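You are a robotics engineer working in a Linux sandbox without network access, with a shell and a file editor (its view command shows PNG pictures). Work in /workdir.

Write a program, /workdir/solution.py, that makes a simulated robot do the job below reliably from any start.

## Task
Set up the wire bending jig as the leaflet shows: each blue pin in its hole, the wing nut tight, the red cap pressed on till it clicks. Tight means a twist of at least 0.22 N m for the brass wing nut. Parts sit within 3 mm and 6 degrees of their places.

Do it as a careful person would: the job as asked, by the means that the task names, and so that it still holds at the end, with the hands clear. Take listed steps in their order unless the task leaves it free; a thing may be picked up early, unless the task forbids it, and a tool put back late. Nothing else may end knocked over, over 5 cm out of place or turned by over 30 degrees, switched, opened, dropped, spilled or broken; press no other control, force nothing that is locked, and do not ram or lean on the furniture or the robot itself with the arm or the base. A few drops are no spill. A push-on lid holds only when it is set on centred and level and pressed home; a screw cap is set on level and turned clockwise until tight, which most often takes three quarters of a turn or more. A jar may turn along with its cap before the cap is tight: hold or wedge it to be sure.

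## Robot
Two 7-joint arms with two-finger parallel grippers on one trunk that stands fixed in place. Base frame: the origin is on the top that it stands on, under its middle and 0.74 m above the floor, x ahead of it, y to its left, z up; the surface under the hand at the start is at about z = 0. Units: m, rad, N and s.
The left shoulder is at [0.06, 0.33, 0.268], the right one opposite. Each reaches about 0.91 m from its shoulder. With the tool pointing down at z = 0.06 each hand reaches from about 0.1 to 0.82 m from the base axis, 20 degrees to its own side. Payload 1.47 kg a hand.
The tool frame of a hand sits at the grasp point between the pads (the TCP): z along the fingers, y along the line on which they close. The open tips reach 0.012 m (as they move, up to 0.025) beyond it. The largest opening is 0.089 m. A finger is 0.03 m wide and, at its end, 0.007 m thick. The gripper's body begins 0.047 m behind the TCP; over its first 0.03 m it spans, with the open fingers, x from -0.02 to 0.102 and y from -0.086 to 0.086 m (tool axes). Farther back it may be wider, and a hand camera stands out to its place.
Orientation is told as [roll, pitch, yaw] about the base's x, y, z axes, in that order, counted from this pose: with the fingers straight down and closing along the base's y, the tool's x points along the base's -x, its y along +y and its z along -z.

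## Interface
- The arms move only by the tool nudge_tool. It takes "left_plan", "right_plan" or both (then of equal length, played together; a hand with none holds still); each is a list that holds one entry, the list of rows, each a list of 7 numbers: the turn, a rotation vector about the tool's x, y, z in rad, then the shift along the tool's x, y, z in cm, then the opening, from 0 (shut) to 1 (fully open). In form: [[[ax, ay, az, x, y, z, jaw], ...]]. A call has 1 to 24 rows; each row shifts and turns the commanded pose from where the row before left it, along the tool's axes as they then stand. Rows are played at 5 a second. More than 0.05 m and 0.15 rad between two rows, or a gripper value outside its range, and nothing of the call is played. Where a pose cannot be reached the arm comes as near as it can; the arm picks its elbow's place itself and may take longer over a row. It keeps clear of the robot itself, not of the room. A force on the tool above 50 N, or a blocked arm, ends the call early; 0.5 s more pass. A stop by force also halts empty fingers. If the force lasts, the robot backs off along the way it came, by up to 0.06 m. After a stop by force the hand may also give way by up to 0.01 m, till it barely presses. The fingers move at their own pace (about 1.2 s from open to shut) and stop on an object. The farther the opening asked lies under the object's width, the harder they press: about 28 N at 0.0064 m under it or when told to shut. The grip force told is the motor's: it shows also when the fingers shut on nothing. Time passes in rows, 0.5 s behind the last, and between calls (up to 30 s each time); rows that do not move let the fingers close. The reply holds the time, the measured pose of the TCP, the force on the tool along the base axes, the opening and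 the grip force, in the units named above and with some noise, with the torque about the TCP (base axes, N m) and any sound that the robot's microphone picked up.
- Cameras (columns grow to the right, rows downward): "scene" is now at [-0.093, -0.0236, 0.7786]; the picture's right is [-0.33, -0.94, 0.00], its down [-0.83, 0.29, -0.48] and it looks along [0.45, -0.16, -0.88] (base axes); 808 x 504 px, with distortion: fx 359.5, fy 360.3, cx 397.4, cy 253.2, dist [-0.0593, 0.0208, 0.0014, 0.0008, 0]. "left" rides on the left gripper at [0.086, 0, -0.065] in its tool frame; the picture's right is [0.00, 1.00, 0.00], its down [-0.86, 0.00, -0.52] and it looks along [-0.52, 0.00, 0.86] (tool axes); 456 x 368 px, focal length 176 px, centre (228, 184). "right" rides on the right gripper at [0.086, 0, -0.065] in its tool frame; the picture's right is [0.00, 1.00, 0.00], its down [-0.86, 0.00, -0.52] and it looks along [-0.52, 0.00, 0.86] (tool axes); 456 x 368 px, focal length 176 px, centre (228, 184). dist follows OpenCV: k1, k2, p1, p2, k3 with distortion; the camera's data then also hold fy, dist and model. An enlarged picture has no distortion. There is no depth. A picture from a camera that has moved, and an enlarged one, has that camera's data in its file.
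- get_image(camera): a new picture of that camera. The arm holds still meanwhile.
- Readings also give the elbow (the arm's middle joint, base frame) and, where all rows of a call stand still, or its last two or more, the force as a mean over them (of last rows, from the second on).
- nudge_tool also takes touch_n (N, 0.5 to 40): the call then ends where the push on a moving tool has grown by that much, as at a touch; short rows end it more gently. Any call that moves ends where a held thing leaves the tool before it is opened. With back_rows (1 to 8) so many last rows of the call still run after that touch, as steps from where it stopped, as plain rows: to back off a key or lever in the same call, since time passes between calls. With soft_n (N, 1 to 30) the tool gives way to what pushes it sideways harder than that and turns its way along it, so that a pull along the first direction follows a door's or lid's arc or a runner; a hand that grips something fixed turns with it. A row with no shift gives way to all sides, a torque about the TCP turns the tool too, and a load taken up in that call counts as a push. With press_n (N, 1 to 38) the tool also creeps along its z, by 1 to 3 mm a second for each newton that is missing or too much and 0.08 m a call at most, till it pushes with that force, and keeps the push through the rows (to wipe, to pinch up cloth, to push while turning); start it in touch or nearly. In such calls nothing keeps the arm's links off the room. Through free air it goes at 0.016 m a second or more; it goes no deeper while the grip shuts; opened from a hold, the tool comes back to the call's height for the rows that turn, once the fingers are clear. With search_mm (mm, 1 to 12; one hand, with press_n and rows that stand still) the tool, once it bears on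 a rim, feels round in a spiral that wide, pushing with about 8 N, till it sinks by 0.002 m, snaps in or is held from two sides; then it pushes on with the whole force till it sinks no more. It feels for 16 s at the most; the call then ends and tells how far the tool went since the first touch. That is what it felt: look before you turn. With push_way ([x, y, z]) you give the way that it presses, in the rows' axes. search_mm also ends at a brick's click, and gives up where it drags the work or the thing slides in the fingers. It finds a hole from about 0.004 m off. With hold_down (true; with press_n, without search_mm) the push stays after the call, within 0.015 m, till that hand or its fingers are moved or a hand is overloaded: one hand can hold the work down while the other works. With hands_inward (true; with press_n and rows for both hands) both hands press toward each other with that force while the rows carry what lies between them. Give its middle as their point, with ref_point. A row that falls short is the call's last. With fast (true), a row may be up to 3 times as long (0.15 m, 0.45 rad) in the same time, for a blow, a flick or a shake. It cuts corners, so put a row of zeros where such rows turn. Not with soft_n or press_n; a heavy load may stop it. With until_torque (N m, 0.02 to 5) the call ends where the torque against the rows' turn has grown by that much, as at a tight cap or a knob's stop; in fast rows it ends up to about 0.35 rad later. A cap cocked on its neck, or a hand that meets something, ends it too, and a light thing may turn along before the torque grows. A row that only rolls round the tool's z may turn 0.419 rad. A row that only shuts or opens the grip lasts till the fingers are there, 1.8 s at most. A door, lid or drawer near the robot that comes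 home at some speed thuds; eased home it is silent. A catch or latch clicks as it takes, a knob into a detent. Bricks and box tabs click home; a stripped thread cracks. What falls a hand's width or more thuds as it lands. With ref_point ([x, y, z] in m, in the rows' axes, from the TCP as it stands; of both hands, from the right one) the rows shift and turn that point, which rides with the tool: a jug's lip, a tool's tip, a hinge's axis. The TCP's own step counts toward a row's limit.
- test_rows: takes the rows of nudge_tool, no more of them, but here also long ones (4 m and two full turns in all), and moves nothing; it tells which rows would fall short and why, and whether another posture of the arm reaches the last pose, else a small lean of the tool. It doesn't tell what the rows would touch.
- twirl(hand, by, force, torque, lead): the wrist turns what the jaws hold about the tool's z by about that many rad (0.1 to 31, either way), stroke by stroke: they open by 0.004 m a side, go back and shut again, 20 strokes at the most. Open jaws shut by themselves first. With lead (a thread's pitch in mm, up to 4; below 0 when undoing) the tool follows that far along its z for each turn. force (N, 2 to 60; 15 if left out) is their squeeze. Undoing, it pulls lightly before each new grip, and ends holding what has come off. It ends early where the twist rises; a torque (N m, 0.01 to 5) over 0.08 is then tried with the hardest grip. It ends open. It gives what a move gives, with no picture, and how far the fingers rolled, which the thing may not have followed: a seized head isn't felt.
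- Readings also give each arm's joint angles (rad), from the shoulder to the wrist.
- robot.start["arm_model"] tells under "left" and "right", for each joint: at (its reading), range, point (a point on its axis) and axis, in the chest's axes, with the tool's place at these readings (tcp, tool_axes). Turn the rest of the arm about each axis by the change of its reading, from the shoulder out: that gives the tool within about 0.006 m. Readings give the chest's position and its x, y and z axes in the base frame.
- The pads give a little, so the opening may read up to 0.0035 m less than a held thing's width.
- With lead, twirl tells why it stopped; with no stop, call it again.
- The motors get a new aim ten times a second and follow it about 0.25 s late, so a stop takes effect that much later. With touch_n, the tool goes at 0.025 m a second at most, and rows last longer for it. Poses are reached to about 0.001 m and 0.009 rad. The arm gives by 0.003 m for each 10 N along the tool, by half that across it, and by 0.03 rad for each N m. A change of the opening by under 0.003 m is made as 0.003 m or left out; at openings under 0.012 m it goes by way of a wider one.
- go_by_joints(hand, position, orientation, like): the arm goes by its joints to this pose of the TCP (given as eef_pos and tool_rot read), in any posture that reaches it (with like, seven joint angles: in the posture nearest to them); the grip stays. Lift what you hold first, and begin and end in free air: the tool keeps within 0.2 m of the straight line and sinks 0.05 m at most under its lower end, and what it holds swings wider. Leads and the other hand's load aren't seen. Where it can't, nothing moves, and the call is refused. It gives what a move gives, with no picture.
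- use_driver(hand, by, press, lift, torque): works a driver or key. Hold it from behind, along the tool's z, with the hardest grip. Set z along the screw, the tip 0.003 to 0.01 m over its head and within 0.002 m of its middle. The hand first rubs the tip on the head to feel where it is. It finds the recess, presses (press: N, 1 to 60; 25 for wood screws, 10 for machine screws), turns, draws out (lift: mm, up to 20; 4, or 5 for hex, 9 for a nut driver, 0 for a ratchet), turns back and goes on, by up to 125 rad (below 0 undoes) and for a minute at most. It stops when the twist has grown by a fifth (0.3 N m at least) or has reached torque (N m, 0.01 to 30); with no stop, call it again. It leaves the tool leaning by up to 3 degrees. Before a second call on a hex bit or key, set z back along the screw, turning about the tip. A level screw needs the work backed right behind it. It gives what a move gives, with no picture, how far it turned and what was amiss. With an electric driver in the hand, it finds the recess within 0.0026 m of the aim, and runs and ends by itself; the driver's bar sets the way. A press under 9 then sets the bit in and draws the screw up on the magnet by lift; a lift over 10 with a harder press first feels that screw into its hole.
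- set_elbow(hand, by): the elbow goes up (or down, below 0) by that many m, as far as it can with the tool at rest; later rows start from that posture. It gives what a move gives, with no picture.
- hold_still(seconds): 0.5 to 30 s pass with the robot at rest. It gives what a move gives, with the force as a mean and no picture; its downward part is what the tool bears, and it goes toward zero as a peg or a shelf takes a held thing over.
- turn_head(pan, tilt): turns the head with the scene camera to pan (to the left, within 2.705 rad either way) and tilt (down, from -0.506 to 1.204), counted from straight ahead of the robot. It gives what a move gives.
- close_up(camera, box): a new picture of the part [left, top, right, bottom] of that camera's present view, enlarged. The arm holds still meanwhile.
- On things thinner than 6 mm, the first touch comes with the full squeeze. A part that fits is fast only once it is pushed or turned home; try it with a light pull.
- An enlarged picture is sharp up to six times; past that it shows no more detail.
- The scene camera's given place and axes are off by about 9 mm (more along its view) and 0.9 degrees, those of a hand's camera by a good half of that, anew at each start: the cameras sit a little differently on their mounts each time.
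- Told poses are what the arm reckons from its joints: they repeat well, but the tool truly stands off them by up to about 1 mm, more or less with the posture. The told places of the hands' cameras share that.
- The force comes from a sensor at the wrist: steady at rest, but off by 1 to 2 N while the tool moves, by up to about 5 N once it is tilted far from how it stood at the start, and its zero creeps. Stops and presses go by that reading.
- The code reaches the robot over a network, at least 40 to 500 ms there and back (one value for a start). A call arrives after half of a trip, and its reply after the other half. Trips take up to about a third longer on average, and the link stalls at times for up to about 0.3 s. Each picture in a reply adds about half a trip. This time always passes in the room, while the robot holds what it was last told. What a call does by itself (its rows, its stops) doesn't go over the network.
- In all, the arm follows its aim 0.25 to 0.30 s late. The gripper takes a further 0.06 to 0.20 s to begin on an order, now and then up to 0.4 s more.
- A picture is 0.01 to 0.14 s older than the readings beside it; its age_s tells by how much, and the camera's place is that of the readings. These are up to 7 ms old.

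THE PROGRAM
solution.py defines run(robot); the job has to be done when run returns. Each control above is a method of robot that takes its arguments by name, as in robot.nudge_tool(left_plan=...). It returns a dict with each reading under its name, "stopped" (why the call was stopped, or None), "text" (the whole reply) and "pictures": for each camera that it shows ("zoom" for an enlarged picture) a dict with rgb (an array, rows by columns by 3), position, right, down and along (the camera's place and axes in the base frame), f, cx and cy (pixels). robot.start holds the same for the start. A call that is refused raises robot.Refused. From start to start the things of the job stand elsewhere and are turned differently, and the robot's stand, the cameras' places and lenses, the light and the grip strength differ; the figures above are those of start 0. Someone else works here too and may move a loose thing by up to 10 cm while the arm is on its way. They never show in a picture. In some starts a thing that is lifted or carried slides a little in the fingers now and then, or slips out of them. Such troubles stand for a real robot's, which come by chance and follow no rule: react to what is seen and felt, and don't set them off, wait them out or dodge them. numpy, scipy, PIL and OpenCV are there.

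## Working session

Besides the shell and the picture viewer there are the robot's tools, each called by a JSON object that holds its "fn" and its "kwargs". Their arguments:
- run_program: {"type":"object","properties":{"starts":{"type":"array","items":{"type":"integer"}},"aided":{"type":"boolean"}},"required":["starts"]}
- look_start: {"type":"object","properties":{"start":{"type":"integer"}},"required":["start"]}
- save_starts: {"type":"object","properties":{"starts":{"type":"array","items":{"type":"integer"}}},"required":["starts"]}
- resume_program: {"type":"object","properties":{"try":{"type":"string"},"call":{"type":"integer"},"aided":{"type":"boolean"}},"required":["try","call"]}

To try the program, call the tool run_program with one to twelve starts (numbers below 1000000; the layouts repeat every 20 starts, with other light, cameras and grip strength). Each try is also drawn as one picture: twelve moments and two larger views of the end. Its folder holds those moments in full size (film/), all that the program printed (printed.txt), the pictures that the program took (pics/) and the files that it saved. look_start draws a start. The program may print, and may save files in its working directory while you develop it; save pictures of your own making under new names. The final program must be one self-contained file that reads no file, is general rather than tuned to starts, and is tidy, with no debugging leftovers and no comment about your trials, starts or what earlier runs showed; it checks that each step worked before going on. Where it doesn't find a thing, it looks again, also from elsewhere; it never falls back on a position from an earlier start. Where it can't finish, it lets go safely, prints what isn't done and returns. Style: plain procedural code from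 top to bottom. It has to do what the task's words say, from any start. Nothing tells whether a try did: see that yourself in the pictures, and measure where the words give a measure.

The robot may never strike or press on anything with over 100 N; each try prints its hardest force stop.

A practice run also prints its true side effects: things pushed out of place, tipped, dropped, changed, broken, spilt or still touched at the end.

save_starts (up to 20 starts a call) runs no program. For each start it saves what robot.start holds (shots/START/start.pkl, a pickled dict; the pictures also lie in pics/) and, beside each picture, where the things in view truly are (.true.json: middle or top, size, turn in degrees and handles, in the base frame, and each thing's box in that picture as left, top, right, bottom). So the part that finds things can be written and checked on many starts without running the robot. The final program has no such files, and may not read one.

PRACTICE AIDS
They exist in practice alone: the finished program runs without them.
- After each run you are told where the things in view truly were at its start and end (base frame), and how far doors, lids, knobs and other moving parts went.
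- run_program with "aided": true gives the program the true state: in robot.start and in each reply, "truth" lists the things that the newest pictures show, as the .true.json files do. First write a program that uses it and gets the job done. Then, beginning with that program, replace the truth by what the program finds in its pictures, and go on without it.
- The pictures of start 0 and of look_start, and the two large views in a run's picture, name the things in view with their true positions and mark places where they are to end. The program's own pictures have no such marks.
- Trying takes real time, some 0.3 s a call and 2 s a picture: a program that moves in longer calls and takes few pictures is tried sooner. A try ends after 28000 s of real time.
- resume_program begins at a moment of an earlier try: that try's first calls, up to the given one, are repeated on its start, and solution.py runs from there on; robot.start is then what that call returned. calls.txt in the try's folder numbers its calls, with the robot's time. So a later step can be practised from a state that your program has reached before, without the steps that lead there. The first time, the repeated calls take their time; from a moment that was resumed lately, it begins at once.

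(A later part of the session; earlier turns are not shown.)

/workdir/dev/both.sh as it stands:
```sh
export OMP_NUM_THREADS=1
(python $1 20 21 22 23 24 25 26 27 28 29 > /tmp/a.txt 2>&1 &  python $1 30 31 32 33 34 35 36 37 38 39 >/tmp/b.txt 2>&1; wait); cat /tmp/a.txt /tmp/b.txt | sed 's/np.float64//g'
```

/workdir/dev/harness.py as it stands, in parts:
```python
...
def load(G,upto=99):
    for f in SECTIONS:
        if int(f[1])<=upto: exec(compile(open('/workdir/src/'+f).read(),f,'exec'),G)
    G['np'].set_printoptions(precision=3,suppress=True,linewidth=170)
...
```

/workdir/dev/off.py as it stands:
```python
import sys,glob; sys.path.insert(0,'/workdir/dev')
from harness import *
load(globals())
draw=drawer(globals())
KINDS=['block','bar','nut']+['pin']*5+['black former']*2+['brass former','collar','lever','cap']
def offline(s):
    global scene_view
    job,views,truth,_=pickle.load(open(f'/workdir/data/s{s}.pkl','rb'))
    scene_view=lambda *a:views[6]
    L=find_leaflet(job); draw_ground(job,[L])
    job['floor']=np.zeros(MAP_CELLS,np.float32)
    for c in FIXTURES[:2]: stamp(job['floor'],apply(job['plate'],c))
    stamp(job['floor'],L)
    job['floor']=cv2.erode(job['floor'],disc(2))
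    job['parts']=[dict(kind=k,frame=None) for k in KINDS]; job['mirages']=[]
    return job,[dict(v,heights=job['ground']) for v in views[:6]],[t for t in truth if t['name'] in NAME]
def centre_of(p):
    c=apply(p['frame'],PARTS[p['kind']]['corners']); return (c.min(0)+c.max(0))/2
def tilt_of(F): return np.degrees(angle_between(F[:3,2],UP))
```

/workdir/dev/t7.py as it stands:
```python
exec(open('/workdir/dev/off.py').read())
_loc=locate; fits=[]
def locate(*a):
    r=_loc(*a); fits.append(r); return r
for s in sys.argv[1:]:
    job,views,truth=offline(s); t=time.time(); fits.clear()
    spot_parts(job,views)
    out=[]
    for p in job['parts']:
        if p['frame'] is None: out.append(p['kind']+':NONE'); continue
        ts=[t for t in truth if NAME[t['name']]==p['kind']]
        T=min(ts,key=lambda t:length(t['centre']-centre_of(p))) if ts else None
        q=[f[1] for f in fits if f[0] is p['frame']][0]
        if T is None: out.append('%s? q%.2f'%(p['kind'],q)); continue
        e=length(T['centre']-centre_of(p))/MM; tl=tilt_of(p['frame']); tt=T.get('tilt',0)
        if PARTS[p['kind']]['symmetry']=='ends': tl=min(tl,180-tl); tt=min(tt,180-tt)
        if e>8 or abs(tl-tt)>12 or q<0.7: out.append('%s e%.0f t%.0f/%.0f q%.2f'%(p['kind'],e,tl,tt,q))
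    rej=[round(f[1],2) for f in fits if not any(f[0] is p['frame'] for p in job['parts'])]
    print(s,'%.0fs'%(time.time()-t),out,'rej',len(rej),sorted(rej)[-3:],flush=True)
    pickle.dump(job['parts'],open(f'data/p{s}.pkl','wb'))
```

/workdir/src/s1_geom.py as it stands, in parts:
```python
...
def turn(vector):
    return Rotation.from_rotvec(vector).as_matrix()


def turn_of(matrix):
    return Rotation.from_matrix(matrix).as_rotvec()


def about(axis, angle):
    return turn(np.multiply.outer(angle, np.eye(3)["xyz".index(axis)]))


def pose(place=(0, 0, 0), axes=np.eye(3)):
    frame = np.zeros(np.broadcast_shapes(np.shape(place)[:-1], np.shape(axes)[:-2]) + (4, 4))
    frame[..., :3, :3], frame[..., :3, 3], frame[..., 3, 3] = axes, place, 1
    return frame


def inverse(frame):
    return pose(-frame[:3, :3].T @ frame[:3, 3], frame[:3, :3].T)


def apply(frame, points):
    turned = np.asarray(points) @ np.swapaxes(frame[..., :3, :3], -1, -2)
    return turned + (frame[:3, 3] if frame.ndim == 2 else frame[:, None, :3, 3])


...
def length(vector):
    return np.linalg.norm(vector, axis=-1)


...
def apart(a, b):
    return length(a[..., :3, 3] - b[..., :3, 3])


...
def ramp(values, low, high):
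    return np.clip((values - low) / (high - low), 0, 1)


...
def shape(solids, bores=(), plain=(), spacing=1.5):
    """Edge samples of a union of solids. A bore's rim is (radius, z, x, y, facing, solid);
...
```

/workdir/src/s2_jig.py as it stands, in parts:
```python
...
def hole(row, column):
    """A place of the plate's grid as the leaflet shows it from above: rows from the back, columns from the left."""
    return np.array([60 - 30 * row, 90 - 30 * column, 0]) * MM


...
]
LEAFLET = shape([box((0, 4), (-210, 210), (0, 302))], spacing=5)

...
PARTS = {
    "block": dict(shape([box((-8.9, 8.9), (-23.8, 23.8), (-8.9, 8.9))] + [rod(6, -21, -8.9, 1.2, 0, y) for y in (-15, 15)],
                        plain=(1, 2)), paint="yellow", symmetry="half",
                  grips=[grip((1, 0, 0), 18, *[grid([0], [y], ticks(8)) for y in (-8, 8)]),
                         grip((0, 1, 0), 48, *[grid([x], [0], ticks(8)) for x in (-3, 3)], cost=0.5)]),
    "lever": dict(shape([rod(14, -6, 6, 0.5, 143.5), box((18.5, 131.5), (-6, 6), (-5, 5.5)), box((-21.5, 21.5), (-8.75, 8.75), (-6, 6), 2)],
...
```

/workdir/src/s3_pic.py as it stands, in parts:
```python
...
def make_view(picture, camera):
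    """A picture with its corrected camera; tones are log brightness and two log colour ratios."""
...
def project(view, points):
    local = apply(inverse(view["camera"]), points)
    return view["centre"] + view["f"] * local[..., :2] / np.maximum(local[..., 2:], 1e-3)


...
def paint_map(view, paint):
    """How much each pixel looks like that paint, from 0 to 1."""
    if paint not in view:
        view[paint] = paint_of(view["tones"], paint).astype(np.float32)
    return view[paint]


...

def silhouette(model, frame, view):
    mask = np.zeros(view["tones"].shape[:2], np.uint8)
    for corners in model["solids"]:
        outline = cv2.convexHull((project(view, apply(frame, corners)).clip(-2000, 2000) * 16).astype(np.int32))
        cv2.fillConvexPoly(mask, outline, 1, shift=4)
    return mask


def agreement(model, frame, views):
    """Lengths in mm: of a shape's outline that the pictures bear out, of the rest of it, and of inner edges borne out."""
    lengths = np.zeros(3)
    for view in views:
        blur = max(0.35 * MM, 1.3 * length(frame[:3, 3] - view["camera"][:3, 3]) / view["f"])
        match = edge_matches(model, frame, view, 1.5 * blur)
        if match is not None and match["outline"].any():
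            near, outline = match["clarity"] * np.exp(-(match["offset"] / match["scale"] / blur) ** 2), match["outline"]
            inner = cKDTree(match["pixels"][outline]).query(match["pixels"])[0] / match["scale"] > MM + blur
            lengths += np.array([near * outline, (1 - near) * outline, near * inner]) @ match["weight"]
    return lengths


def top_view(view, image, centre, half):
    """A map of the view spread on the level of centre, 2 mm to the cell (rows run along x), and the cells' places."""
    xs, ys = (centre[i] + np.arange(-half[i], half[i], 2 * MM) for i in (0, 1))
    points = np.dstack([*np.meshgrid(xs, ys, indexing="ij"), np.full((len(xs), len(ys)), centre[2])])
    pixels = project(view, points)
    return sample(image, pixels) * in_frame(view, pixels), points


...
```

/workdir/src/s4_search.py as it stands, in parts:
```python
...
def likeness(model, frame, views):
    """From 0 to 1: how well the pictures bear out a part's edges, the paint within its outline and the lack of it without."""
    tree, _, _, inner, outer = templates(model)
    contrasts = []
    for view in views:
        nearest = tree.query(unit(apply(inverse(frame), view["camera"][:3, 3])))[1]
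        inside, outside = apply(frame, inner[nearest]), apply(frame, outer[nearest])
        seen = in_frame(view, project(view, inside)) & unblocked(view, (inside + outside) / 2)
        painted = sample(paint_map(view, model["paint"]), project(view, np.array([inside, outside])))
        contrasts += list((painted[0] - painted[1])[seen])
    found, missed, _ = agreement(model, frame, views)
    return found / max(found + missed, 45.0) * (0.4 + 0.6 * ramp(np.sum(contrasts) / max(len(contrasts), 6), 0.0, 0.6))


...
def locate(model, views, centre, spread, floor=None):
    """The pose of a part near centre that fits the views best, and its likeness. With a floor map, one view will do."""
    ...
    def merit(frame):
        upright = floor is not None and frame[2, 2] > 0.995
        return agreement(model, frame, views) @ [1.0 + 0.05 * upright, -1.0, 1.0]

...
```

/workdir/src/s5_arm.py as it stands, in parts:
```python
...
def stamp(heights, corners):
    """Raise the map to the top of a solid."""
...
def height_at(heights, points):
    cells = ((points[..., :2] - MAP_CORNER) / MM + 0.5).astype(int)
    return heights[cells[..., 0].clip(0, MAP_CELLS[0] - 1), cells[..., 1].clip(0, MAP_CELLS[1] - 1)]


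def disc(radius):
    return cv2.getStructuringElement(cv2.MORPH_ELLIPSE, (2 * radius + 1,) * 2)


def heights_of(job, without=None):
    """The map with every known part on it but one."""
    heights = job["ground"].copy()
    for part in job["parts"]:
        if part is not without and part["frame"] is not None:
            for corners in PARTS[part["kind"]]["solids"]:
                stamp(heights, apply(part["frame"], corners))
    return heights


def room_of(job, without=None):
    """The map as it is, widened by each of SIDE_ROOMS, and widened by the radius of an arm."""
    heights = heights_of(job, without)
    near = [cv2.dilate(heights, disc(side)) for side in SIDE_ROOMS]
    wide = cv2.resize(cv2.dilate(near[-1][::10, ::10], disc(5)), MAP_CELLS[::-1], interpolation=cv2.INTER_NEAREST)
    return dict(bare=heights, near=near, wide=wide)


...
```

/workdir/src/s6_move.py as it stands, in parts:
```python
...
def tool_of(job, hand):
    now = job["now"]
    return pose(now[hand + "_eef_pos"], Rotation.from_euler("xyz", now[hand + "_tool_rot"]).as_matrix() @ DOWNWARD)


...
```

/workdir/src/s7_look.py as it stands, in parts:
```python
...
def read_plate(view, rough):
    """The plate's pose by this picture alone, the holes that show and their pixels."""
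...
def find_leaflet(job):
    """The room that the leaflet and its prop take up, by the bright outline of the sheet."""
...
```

View /workdir/pics/t.png

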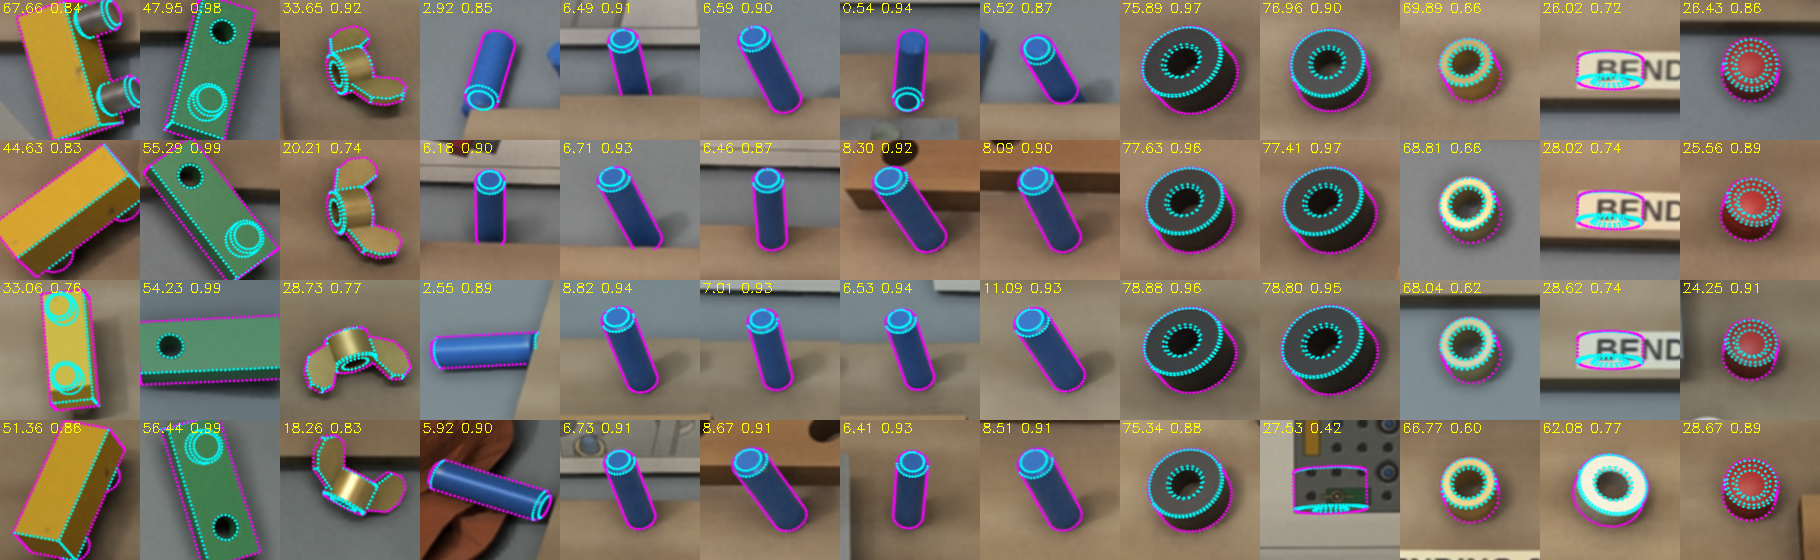

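```bash
cd /workdir && python - <<'EOF'
s=open('src/s3_pic.py').read()
s=s.replace('''    """Lengths in mm: of a shape's outline that the pictures bear out, of the rest of it, and of inner edges borne out."""
    lengths = np.zeros(3)''','''    """The lengths (mm) of a shape's edges that the pictures do and don't bear out; inner edges may well be too faint."""
    lengths = np.zeros(2)''')
s=s.replace('np.array([near * outline, (1 - near) * outline, near * inner]) @ match["weight"]','np.array([near * (outline | inner), (1 - near) * (outline + 0.3 * inner)]) @ match["weight"]')
old=s[s.index('def silhouette'):s.index('def agreement')]
s=s.replace(old,'''def silhouette(view, solids):
    mask = np.zeros(view["tones"].shape[:2], np.uint8)
    for corners in solids:
        cv2.fillConvexPoly(mask, cv2.convexHull(project(view, corners).clip(-9000, 9000).round().astype(np.int32)), 1)
    return mask


''')
open('src/s3_pic.py','w').write(s)
s=open('src/s4_search.py').read()
s=s.replace('[1.0 + 0.05 * upright, -1.0, 1.0]','[1.0 + 0.08 * upright, -1.0]').replace('found, missed, _ =','found, missed =').replace('6), 0.0, 0.6))','6), 0.0, 0.5))')
s=s.replace('frame[2, 2] > 0.995','abs(frame[2, 2]) > 0.995')
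open('src/s4_search.py','w').write(s)
s=open('src/s2_jig.py').read()
s=s.replace('LEAFLET = shape','LABEL = box((-167, -147), (-51, 51), (-23, -22))\nLEAFLET = shape')
open('src/s2_jig.py','w').write(s)
s=open('src/s5_arm.py').read()
old=s[s.index('def heights_of'):s.index('def room_of')]
s=s.replace(old,'''def solids_of(job, without=None):
    """The solids of every known part but one."""
    return [apply(part["frame"], corners) for part in job["parts"] if part is not without and part["frame"] is not None
            for corners in PARTS[part["kind"]]["solids"]]


def heights_of(job, without=None):
    heights = job["ground"].copy()
    for corners in solids_of(job, without):
        stamp(heights, corners)
    return heights


''')
open('src/s5_arm.py','w').write(s)
s=open('dev/off.py').read()
s=s.replace("L=find_leaflet(job);","L=job['leaflet']=find_leaflet(job);")
open('dev/off.py','w').write(s)
EOF
cat > src/s8_survey.py <<'EOF'


# ---------------------------------------------------------------- finding the parts

SURE, DOUBTFUL = 0.75, 0.4


def next_seed(job, kind, views, tried):
    """The plainest spot of a part's paint that nothing known accounts for and that is not near one tried, with its view."""
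    paint, known = PARTS[kind]["paint"], solids_of(job)
    if paint in ("white", "black"):
        known += [job["leaflet"], apply(job["plate"], LABEL)]
    best = (0.02, None, None)
    for view in views:
        unknown = paint_map(view, paint) * (1 - cv2.dilate(silhouette(view, known), disc(2)))
        spots, points = top_view(view, unknown, job["plate"][:3, 3] * [1, 1, 0] + [-0.04, 0, 0.022], (0.34, 0.72))
        score = cv2.GaussianBlur(spots, (0, 0), 4) - cv2.GaussianBlur(spots, (0, 0), 9)
        peaks = (score == cv2.dilate(score, disc(5))) & (score > 0.02) & (height_at(job["ground"], points) < 0.07)
        for point, value in zip(points[peaks], score[peaks]):
            value *= ramp(np.abs(project(view, point) / view["tones"].shape[1::-1] - 0.5).max(), 0.52, 0.4)
            if value > best[0] and all(length(point - other) > 0.012 for other in tried):
                best = (value, point, view)
    return best[1:]


def adopt(job, kind, frame):
    """Note a find as a missing part of its kind, unless it lies within something known."""
    if (all(part["frame"] is None or apart(part["frame"], frame) > 0.011 for part in job["parts"])
            and all(what != kind or apart(mirage, frame) > 0.015 for what, mirage in job["mirages"])
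            and frame[2, 3] > height_at(job["ground"], frame[:3, 3])):
        for part in missing(job, kind)[:1]:
            part["frame"] = frame


def missing(job, kind):
    return [part for part in job["parts"] if part["kind"] == kind and part["frame"] is None]


def spot_parts(job, views):
    """Give a rough pose to each part that has none and shows in one of the views, the plainest finds first."""
    finds = []
    for kind, model in PARTS.items():
        tried = []
        while missing(job, kind) and len(tried) < 10:
            point, view = next_seed(job, kind, views, tried)
            if point is None:
                break
            tried.append(point)
            frame, fit = locate(model, [view], point, 0.012, job["floor"])
            if fit > SURE:
                adopt(job, kind, frame)
            elif fit > DOUBTFUL:
                finds.append((fit, kind, frame))
    for _, kind, frame in sorted(finds, key=lambda find: -find[0]):
        adopt(job, kind, frame)
EOF
sh dev/both.sh dev/t7.py
```

```text
20 11s ['black former e8 t5/0 q0.41'] rej 15 [(0.4), (0.57), (0.66)]
21 9s ['nut e1 t91/90 q0.62', 'brass former e0 t0/0 q0.67'] rej 11 [(0.41), (0.53), (0.68)]
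22 8s ['bar e9 t90/90 q0.86'] rej 5 [(0.45), (0.45), (0.7)]
23 6s ['pin e5 t75/90 q0.80', 'pin e5 t16/0 q0.85'] rej 2 [(0.45), (0.71)]
24 8s ['block e9 t90/0 q0.73'] rej 7 [(0.61), (0.69), (0.73)]
25 7s ['pin e3 t15/0 q0.85'] rej 3 [(0.28), (0.43), (0.43)]
26 9s ['black former e1 t1/0 q0.70'] rej 10 [(0.53), (0.63), (0.64)]
27 8s [] rej 5 [(0.28), (0.3), (0.39)]
28 11s ['pin e8 t15/64 q0.84', 'pin:NONE', 'black former e10 t27/0 q0.55'] rej 14 [(0.42), (0.45), (0.61)]
29 7s ['block e4 t12/0 q0.79', 'bar e8 t32/36 q0.88'] rej 4 [(0.39), (0.54), (0.69)]
30 8s ['block e10 t29/0 q0.76'] rej 5 [(0.24), (0.34), (0.42)]
31 11s ['brass former e1 t1/0 q0.70'] rej 16 [(0.41), (0.73), (0.73)]
32 5s [] rej 1 [(0.33)]
33 8s [] rej 6 [(0.38), (0.44), (0.65)]
34 11s ['black former e692 t59/0 q0.52'] rej 15 [(0.46), (0.47), (0.64)]
35 9s [] rej 7 [(0.41), (0.51), (0.68)]
36 7s [] rej 4 [(0.36), (0.36), (0.71)]
37 6s [] rej 2 [(0.53), (0.62)]
38 7s [] rej 2 [(0.18), (0.49)]
39 7s ['bar e10 t164/15 q0.85'] rej 3 [(0.33), (0.47), (0.69)]
```

```bash
cd /workdir
python - <<'EOF'
import sys,glob; sys.path.insert(0,'/workdir/dev')
from harness import *
load(globals())
for run in sorted(glob.glob('runs/01[56]_*'))[:5]:
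    st,log=pickle.load(open(run+'/log.pkl','rb'))
    for h in HANDS:
        v=make_view(st['pictures'][h],dict(mount=np.eye(4),balance=0)); E=inverse(tool_of(dict(now=st),h)@LENS)@v['told']
        print(E[:3,3]/MM,turn_of(E[:3,:3])*1000,end=' ')
    print([ (t['size'],t['yaw'],(t['centre']-np.array([u for u in st['truth'] if 'plate' in u['name']][0]['centre'])).round(3)) for t in st['truth'] if 'shirt' in t['name']])
print(st['arm_model']['left']['range'])
print([r['text'] for n,k,r in log if n=='nudge_tool'][0][:1500])
print([k for k in [r for n,k,r in log if n=='nudge_tool'][0]])
EOF
```

```text
[ 0.3   -0.088  0.531] [-1.082  2.266 -0.451] [-0.426 -0.597 -0.946] [-1.305  1.004 -0.187] []
[0.9   0.083 0.635] [ 0.084 -0.351  1.614] [-1.4   -0.83  -0.549] [ 1.303 -0.229  1.006] []
[ 0.057 -0.196  0.833] [-0.666  1.376 -0.809] [-0.471 -1.316 -0.915] [ 0.446  0.849 -0.549] []
[ 0.772 -0.31   0.514] [0.221 0.201 0.395] [-1.1   -0.257 -0.155] [ 0.222  1.286 -0.775] []
[0.071 0.239 0.378] [ 1.165 -0.45   0.741] [ 0.3   -0.993 -0.484] [ 0.89   0.026 -0.093] []
[[-3.05433, 3.05433], [-2.02458, 2.05949], [-3.05433, 3.05433], [-0.05236, 3.15905], [-3.05433, 3.05433], [-1.65806, 3.10669], [-3.05433, 3.05433]]Traceback (most recent call last):
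  File "<stdin>", line 11, in <module>
IndexError: list index out of range
```

```bash
cd /workdir && python - <<'EOF'
import sys,glob; sys.path.insert(0,'/workdir/dev')
from harness import *
load(globals())
st,log=pickle.load(open('runs/007_start11/log.pkl','rb'))
last=st;c=0;ln=''
for n,k,r in log:
    if isinstance(r,dict) and 'left_eef_pos' in r: last=r; ln=n
    if n in('close_up','get_image') and k['camera']!='scene':
        h=k['camera']; p=list(r['pictures'].values())[0]
        v=make_view(p,dict(mount=np.eye(4),balance=0)); T=tool_of(dict(now=last),h); E=inverse(T@LENS)@v['told']
        c+=1
        if c%3==0 and c<60: print(ln[:6],n[:5],h,T[:3,3],'cam',(E[:3,3]/MM).round(2),'world',((v['told']-T@LENS)[:3,3]/MM).round(2),(turn_of(v['told'][:3,:3]@(T@LENS)[:3,:3].T)*1000).round(1))
r=[r for n,k,r in log if n=='nudge_tool'][0]; print(r['text'][:900]); print(list(r))
r=[r for n,k,r in log if n=='close_up'][0]; print(r['text'][:600]); print(list(r), {k:v for k,v in r['pictures']['zoom'].items() if k!='rgb'})
EOF
```

```text
go_by_ close left [ 0.385 -0.042  0.203] cam [ 0.97 -1.04  2.92] world [-0.98  0.63 -3.03] [-2.2  0.4 -0.5]
go_by_ close left [ 0.279 -0.07   0.168] cam [0.13 0.61 3.12] world [-0.75 -0.13 -3.09] [ 0.4 -2.5 -2.2]
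go_by_ close left [0.183 0.248 0.136] cam [ 0.5  -0.81  2.98] world [-0.49  1.44 -2.74] [-1.8  0.3  0.1]
go_by_ close left [0.256 0.291 0.143] cam [-0.59 -0.11  3.18] world [-0.58 -2.06 -2.42] [-0.3  0.2  0.6]
go_by_ close left [ 0.24  -0.064  0.143] cam [ 0.61 -0.7   2.77] world [-0.6   1.36 -2.52] [-0.7 -0.6  0.7]
go_by_ close left [ 0.409 -0.145  0.122] cam [0.27 0.43 2.9 ] world [-0.55 -0.28 -2.88] [-0.2 -1.8 -1.2]
go_by_ close left [ 0.493 -0.152  0.156] cam [-0.7  -0.48  3.43] world [-0.69 -1.98 -2.84] [1.1 0.7 0.4]
go_by_ close left [ 0.318 -0.01   0.165] cam [0.54 0.33 3.22] world [-2.44 -0.52 -2.14] [-0.3 -1.1 -0.4]
go_by_ close left [ 0.332 -0.01   0.165] cam [-0.64 -1.31  1.95] world [ 0.35 -0.64 -2.33] [-1.2  1.9  0.8]
go_by_ close right [ 0.385 -0.042  0.202] cam [-0.93 -0.17 -0.11] world [ 0.93 -0.2   0.  ] [-0.7  1.  -0.1]
go_by_ close right [ 0.28  -0.07   0.168] cam [-0.39 -1.44 -0.47] world [1.46 0.38 0.4 ] [-0.5 -1.9  0.9]
go_by_ close right [ 0.23  -0.274  0.143] cam [-0.46 -0.94 -0.83] world [ 1.25  0.45 -0.03] [-1.1 -0.7 -0.5]
go_by_ close right [ 0.307 -0.254  0.143] cam [-0.82 -1.12 -0.86] world [ 1.41  0.82 -0.13] [ 0.3 -1.5  0.8]
go_by_ close right [ 0.322 -0.253  0.143] cam [0.34 0.38 0.39] world [ 0.55  0.34 -0.03] [-0.5  2.  -0.2]
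go_by_ close right [ 0.348 -0.386  0.14 ] cam [ 1.18 -0.38 -0.46] world [1.17 0.59 0.08] [-0.4 -0.5 -1. ]
go_by_ close right [ 0.45  -0.338  0.149] cam [-1.06  0.37  0.25] world [1.06 0.45 0.07] [-2.5  0.6 -0.4]
go_by_ close right [ 0.356 -0.155  0.137] cam [-0.45 -1.65  0.01] world [ 1.65  0.46 -0.08] [-0.5 -0.5 -1.6]
go_by_ close right [ 0.44  -0.161  0.17 ] cam [ 1.44 -0.53 -0.31] world [ 1.44  0.61 -0.13] [-0.1  0.5 -0.9]
go_by_ close right [ 0.325 -0.148  0.16 ] cam [-1.19  0.35 -0.17] world [1.19 0.13 0.36] [-2.6  0.2  2.2]Traceback (most recent call last):
  File "<stdin>", line 13, in <module>
IndexError: list index out of range
```

```bash
cd /workdir && cat > dev/t10.py <<'EOF'
import sys,glob; sys.path.insert(0,'/workdir/dev')
from harness import *
load(globals())
for run in sorted(glob.glob('runs/01[56]_*'))[:8]:
  st,log=pickle.load(open(run+'/log.pkl','rb')); job,_,truth,_=pickle.load(open('data/s%s.pkl'%run[-2:],'rb'))
  P=pose([*[t for t in truth if 'plate' in t['name']][0]['centre'][:2],0.036])
  for h in HANDS:
    S=[]
    for n,k,r in log:
        if isinstance(r,dict) and 'left_eef_pos' in r: last=r
        if n=='close_up' and k['camera']==h:
            v=make_view(r['pictures']['zoom'],job[h]); rd=read_plate(v,job[h]['plate'])
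            if rd: S.append((v['told'],tool_of(dict(now=last),h)@LENS,inverse(v['camera'])@rd[0]))
    out=''
    for j in (0,1):
        def f(x):
            M=pose(x[3:6],turn(x[:3])); Q=P@pose(x[6:9],about('z',x[9]))
            D=[inverse(Q)@s[j]@M@s[2]@pose(hole(2,2)*0) for s in S]
            return np.concatenate([np.r_[d[:3,3]/MM,turn_of(d[:3,:3])*100] for d in D])
        r=least_squares(f,np.zeros(10),x_scale=0.01); e=r.fun.reshape(-1,6)
        out+=' %s plate %s rms %.2f %.2f mount %s|'%(('cam','tool')[j],(r.x[6:9]/MM).round(1),e[:,:3].std(),e[:,3:].std(),(r.x[3:6]/MM).round(1))
    print(run[-2:],h[0],out)
EOF
python dev/t10.py
```

```text
Traceback (most recent call last):
  File "/workdir/dev/t10.py", line 6, in <module>
    P=pose([*[t for t in truth if 'plate' in t['name']][0]['centre'][:2],0.036])
             ~~~~~~~~~~~~~~~~~~~~~~~~~~~~~~~~~~~~~~~~~~^^^
IndexError: list index out of range
```

```bash
cd /workdir && sed -i "s/for t in truth if 'plate'/for t in st['truth'] if 'plate'/" dev/t10.py && python dev/t10.py
```

```text
20 l  cam plate [ 1.2  1.  -0.3] rms 0.16 0.17 mount [-2.2  1.9 -4.4]| tool plate [0.2 0.2 0.2] rms 0.14 0.11 mount [-2.   2.  -4.7]|
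20 r  cam plate [-0.5 -0.  -0.3] rms 0.21 0.13 mount [-0.9 -1.5  1.8]| tool plate [0.1 0.1 0.7] rms 0.17 0.11 mount [-1.1 -1.3  0.6]|
21 l  cam plate [ 0.8  1.  -1.1] rms 0.11 0.06 mount [-6.   1.6 -5.7]| tool plate [ 0.3  0.1 -0.2] rms 0.22 0.11 mount [-6.2  1.6 -6.1]|
21 r  cam plate [-0.6 -1.1  0.2] rms 0.19 0.10 mount [ 0.7 -5.3 -3.6]| tool plate [0.  0.  0.1] rms 0.18 0.13 mount [ 0.5 -5.4 -3.7]|
22 l  cam plate [ 1.7  0.8 -0.7] rms 0.11 0.07 mount [-1.1 -3.3 11.4]| tool plate [ 0.6 -0.1 -0. ] rms 0.20 0.13 mount [-0.9 -3.5 11.1]|
22 r  cam plate [-1.1  0.5  0.4] rms 0.09 0.14 mount [3.6 2.8 9.4]| tool plate [-0.   0.7 -0.4] rms 0.24 0.08 mount [3.5 2.3 9.7]|
23 l  cam plate [ 0.3  1.1 -0.5] rms 0.08 0.05 mount [ 0.5  1.3 -3. ]| tool plate [0.1 0.2 0.5] rms 0.13 0.08 mount [ 0.5  1.2 -3.8]|
23 r  cam plate [-0.1 -0.7 -0.1] rms 0.15 0.08 mount [2.8 1.6 0.3]| tool plate [0.3 0.1 0.1] rms 0.11 0.08 mount [ 2.6  1.4 -0.2]|
24 l  cam plate [0.8 0.9 0.4] rms 0.17 0.07 mount [ 1.1 -4.5  2.4]| tool plate [0.1 1.2 0.6] rms 0.13 0.07 mount [ 0.9 -4.8  2.3]|
24 r  cam plate [-0.8  0.   0.1] rms 0.10 0.04 mount [-2.7 -4.1 -5.4]| tool plate [ 0.2 -0.1 -0.2] rms 0.13 0.07 mount [-3.1 -4.4 -5.5]|
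25 l  cam plate [-0.4 -1.5 -2.6] rms 0.17 0.14 mount [ 0.3 -2.1  3.3]| tool plate [ 0.4 -1.  -1.5] rms 0.13 0.17 mount [ 0.1 -2.2  2.5]|
25 r  cam plate [ 0.6  0.8 -0. ] rms 0.17 0.10 mount [-0.8  1.1  2.6]| tool plate [ 0.2 -0.1 -0.1] rms 0.14 0.06 mount [-0.8  0.7  2.4]|
26 l  cam plate [ 0.   0.2 -0.3] rms 0.14 0.11 mount [ -3.8   3.3 -11.8]| tool plate [-0.3  0.1  0.4] rms 0.18 0.09 mount [ -3.9   3.  -12.4]|
26 r  cam plate [-1.4 -0.  -0.1] rms 0.18 0.12 mount [ -3.6   1.2 -14.6]| tool plate [-0.1 -0.2  0.1] rms 0.07 0.07 mount [ -3.4   1.2 -13.1]|
27 l  cam plate [-0.8 -0.2 -1.6] rms 0.16 0.13 mount [ 1.1 -0.9 -8.9]| tool plate [-0.2 -1.1 -0.8] rms 0.25 0.18 mount [ 1.1 -0.9 -9.3]|
27 r  cam plate [ 0.7 -1.2  0.3] rms 0.11 0.05 mount [-2.7 -6.2  6. ]| tool plate [-0.2 -0.   0.8] rms 0.19 0.14 mount [-2.6 -6.3  5.5]|
```

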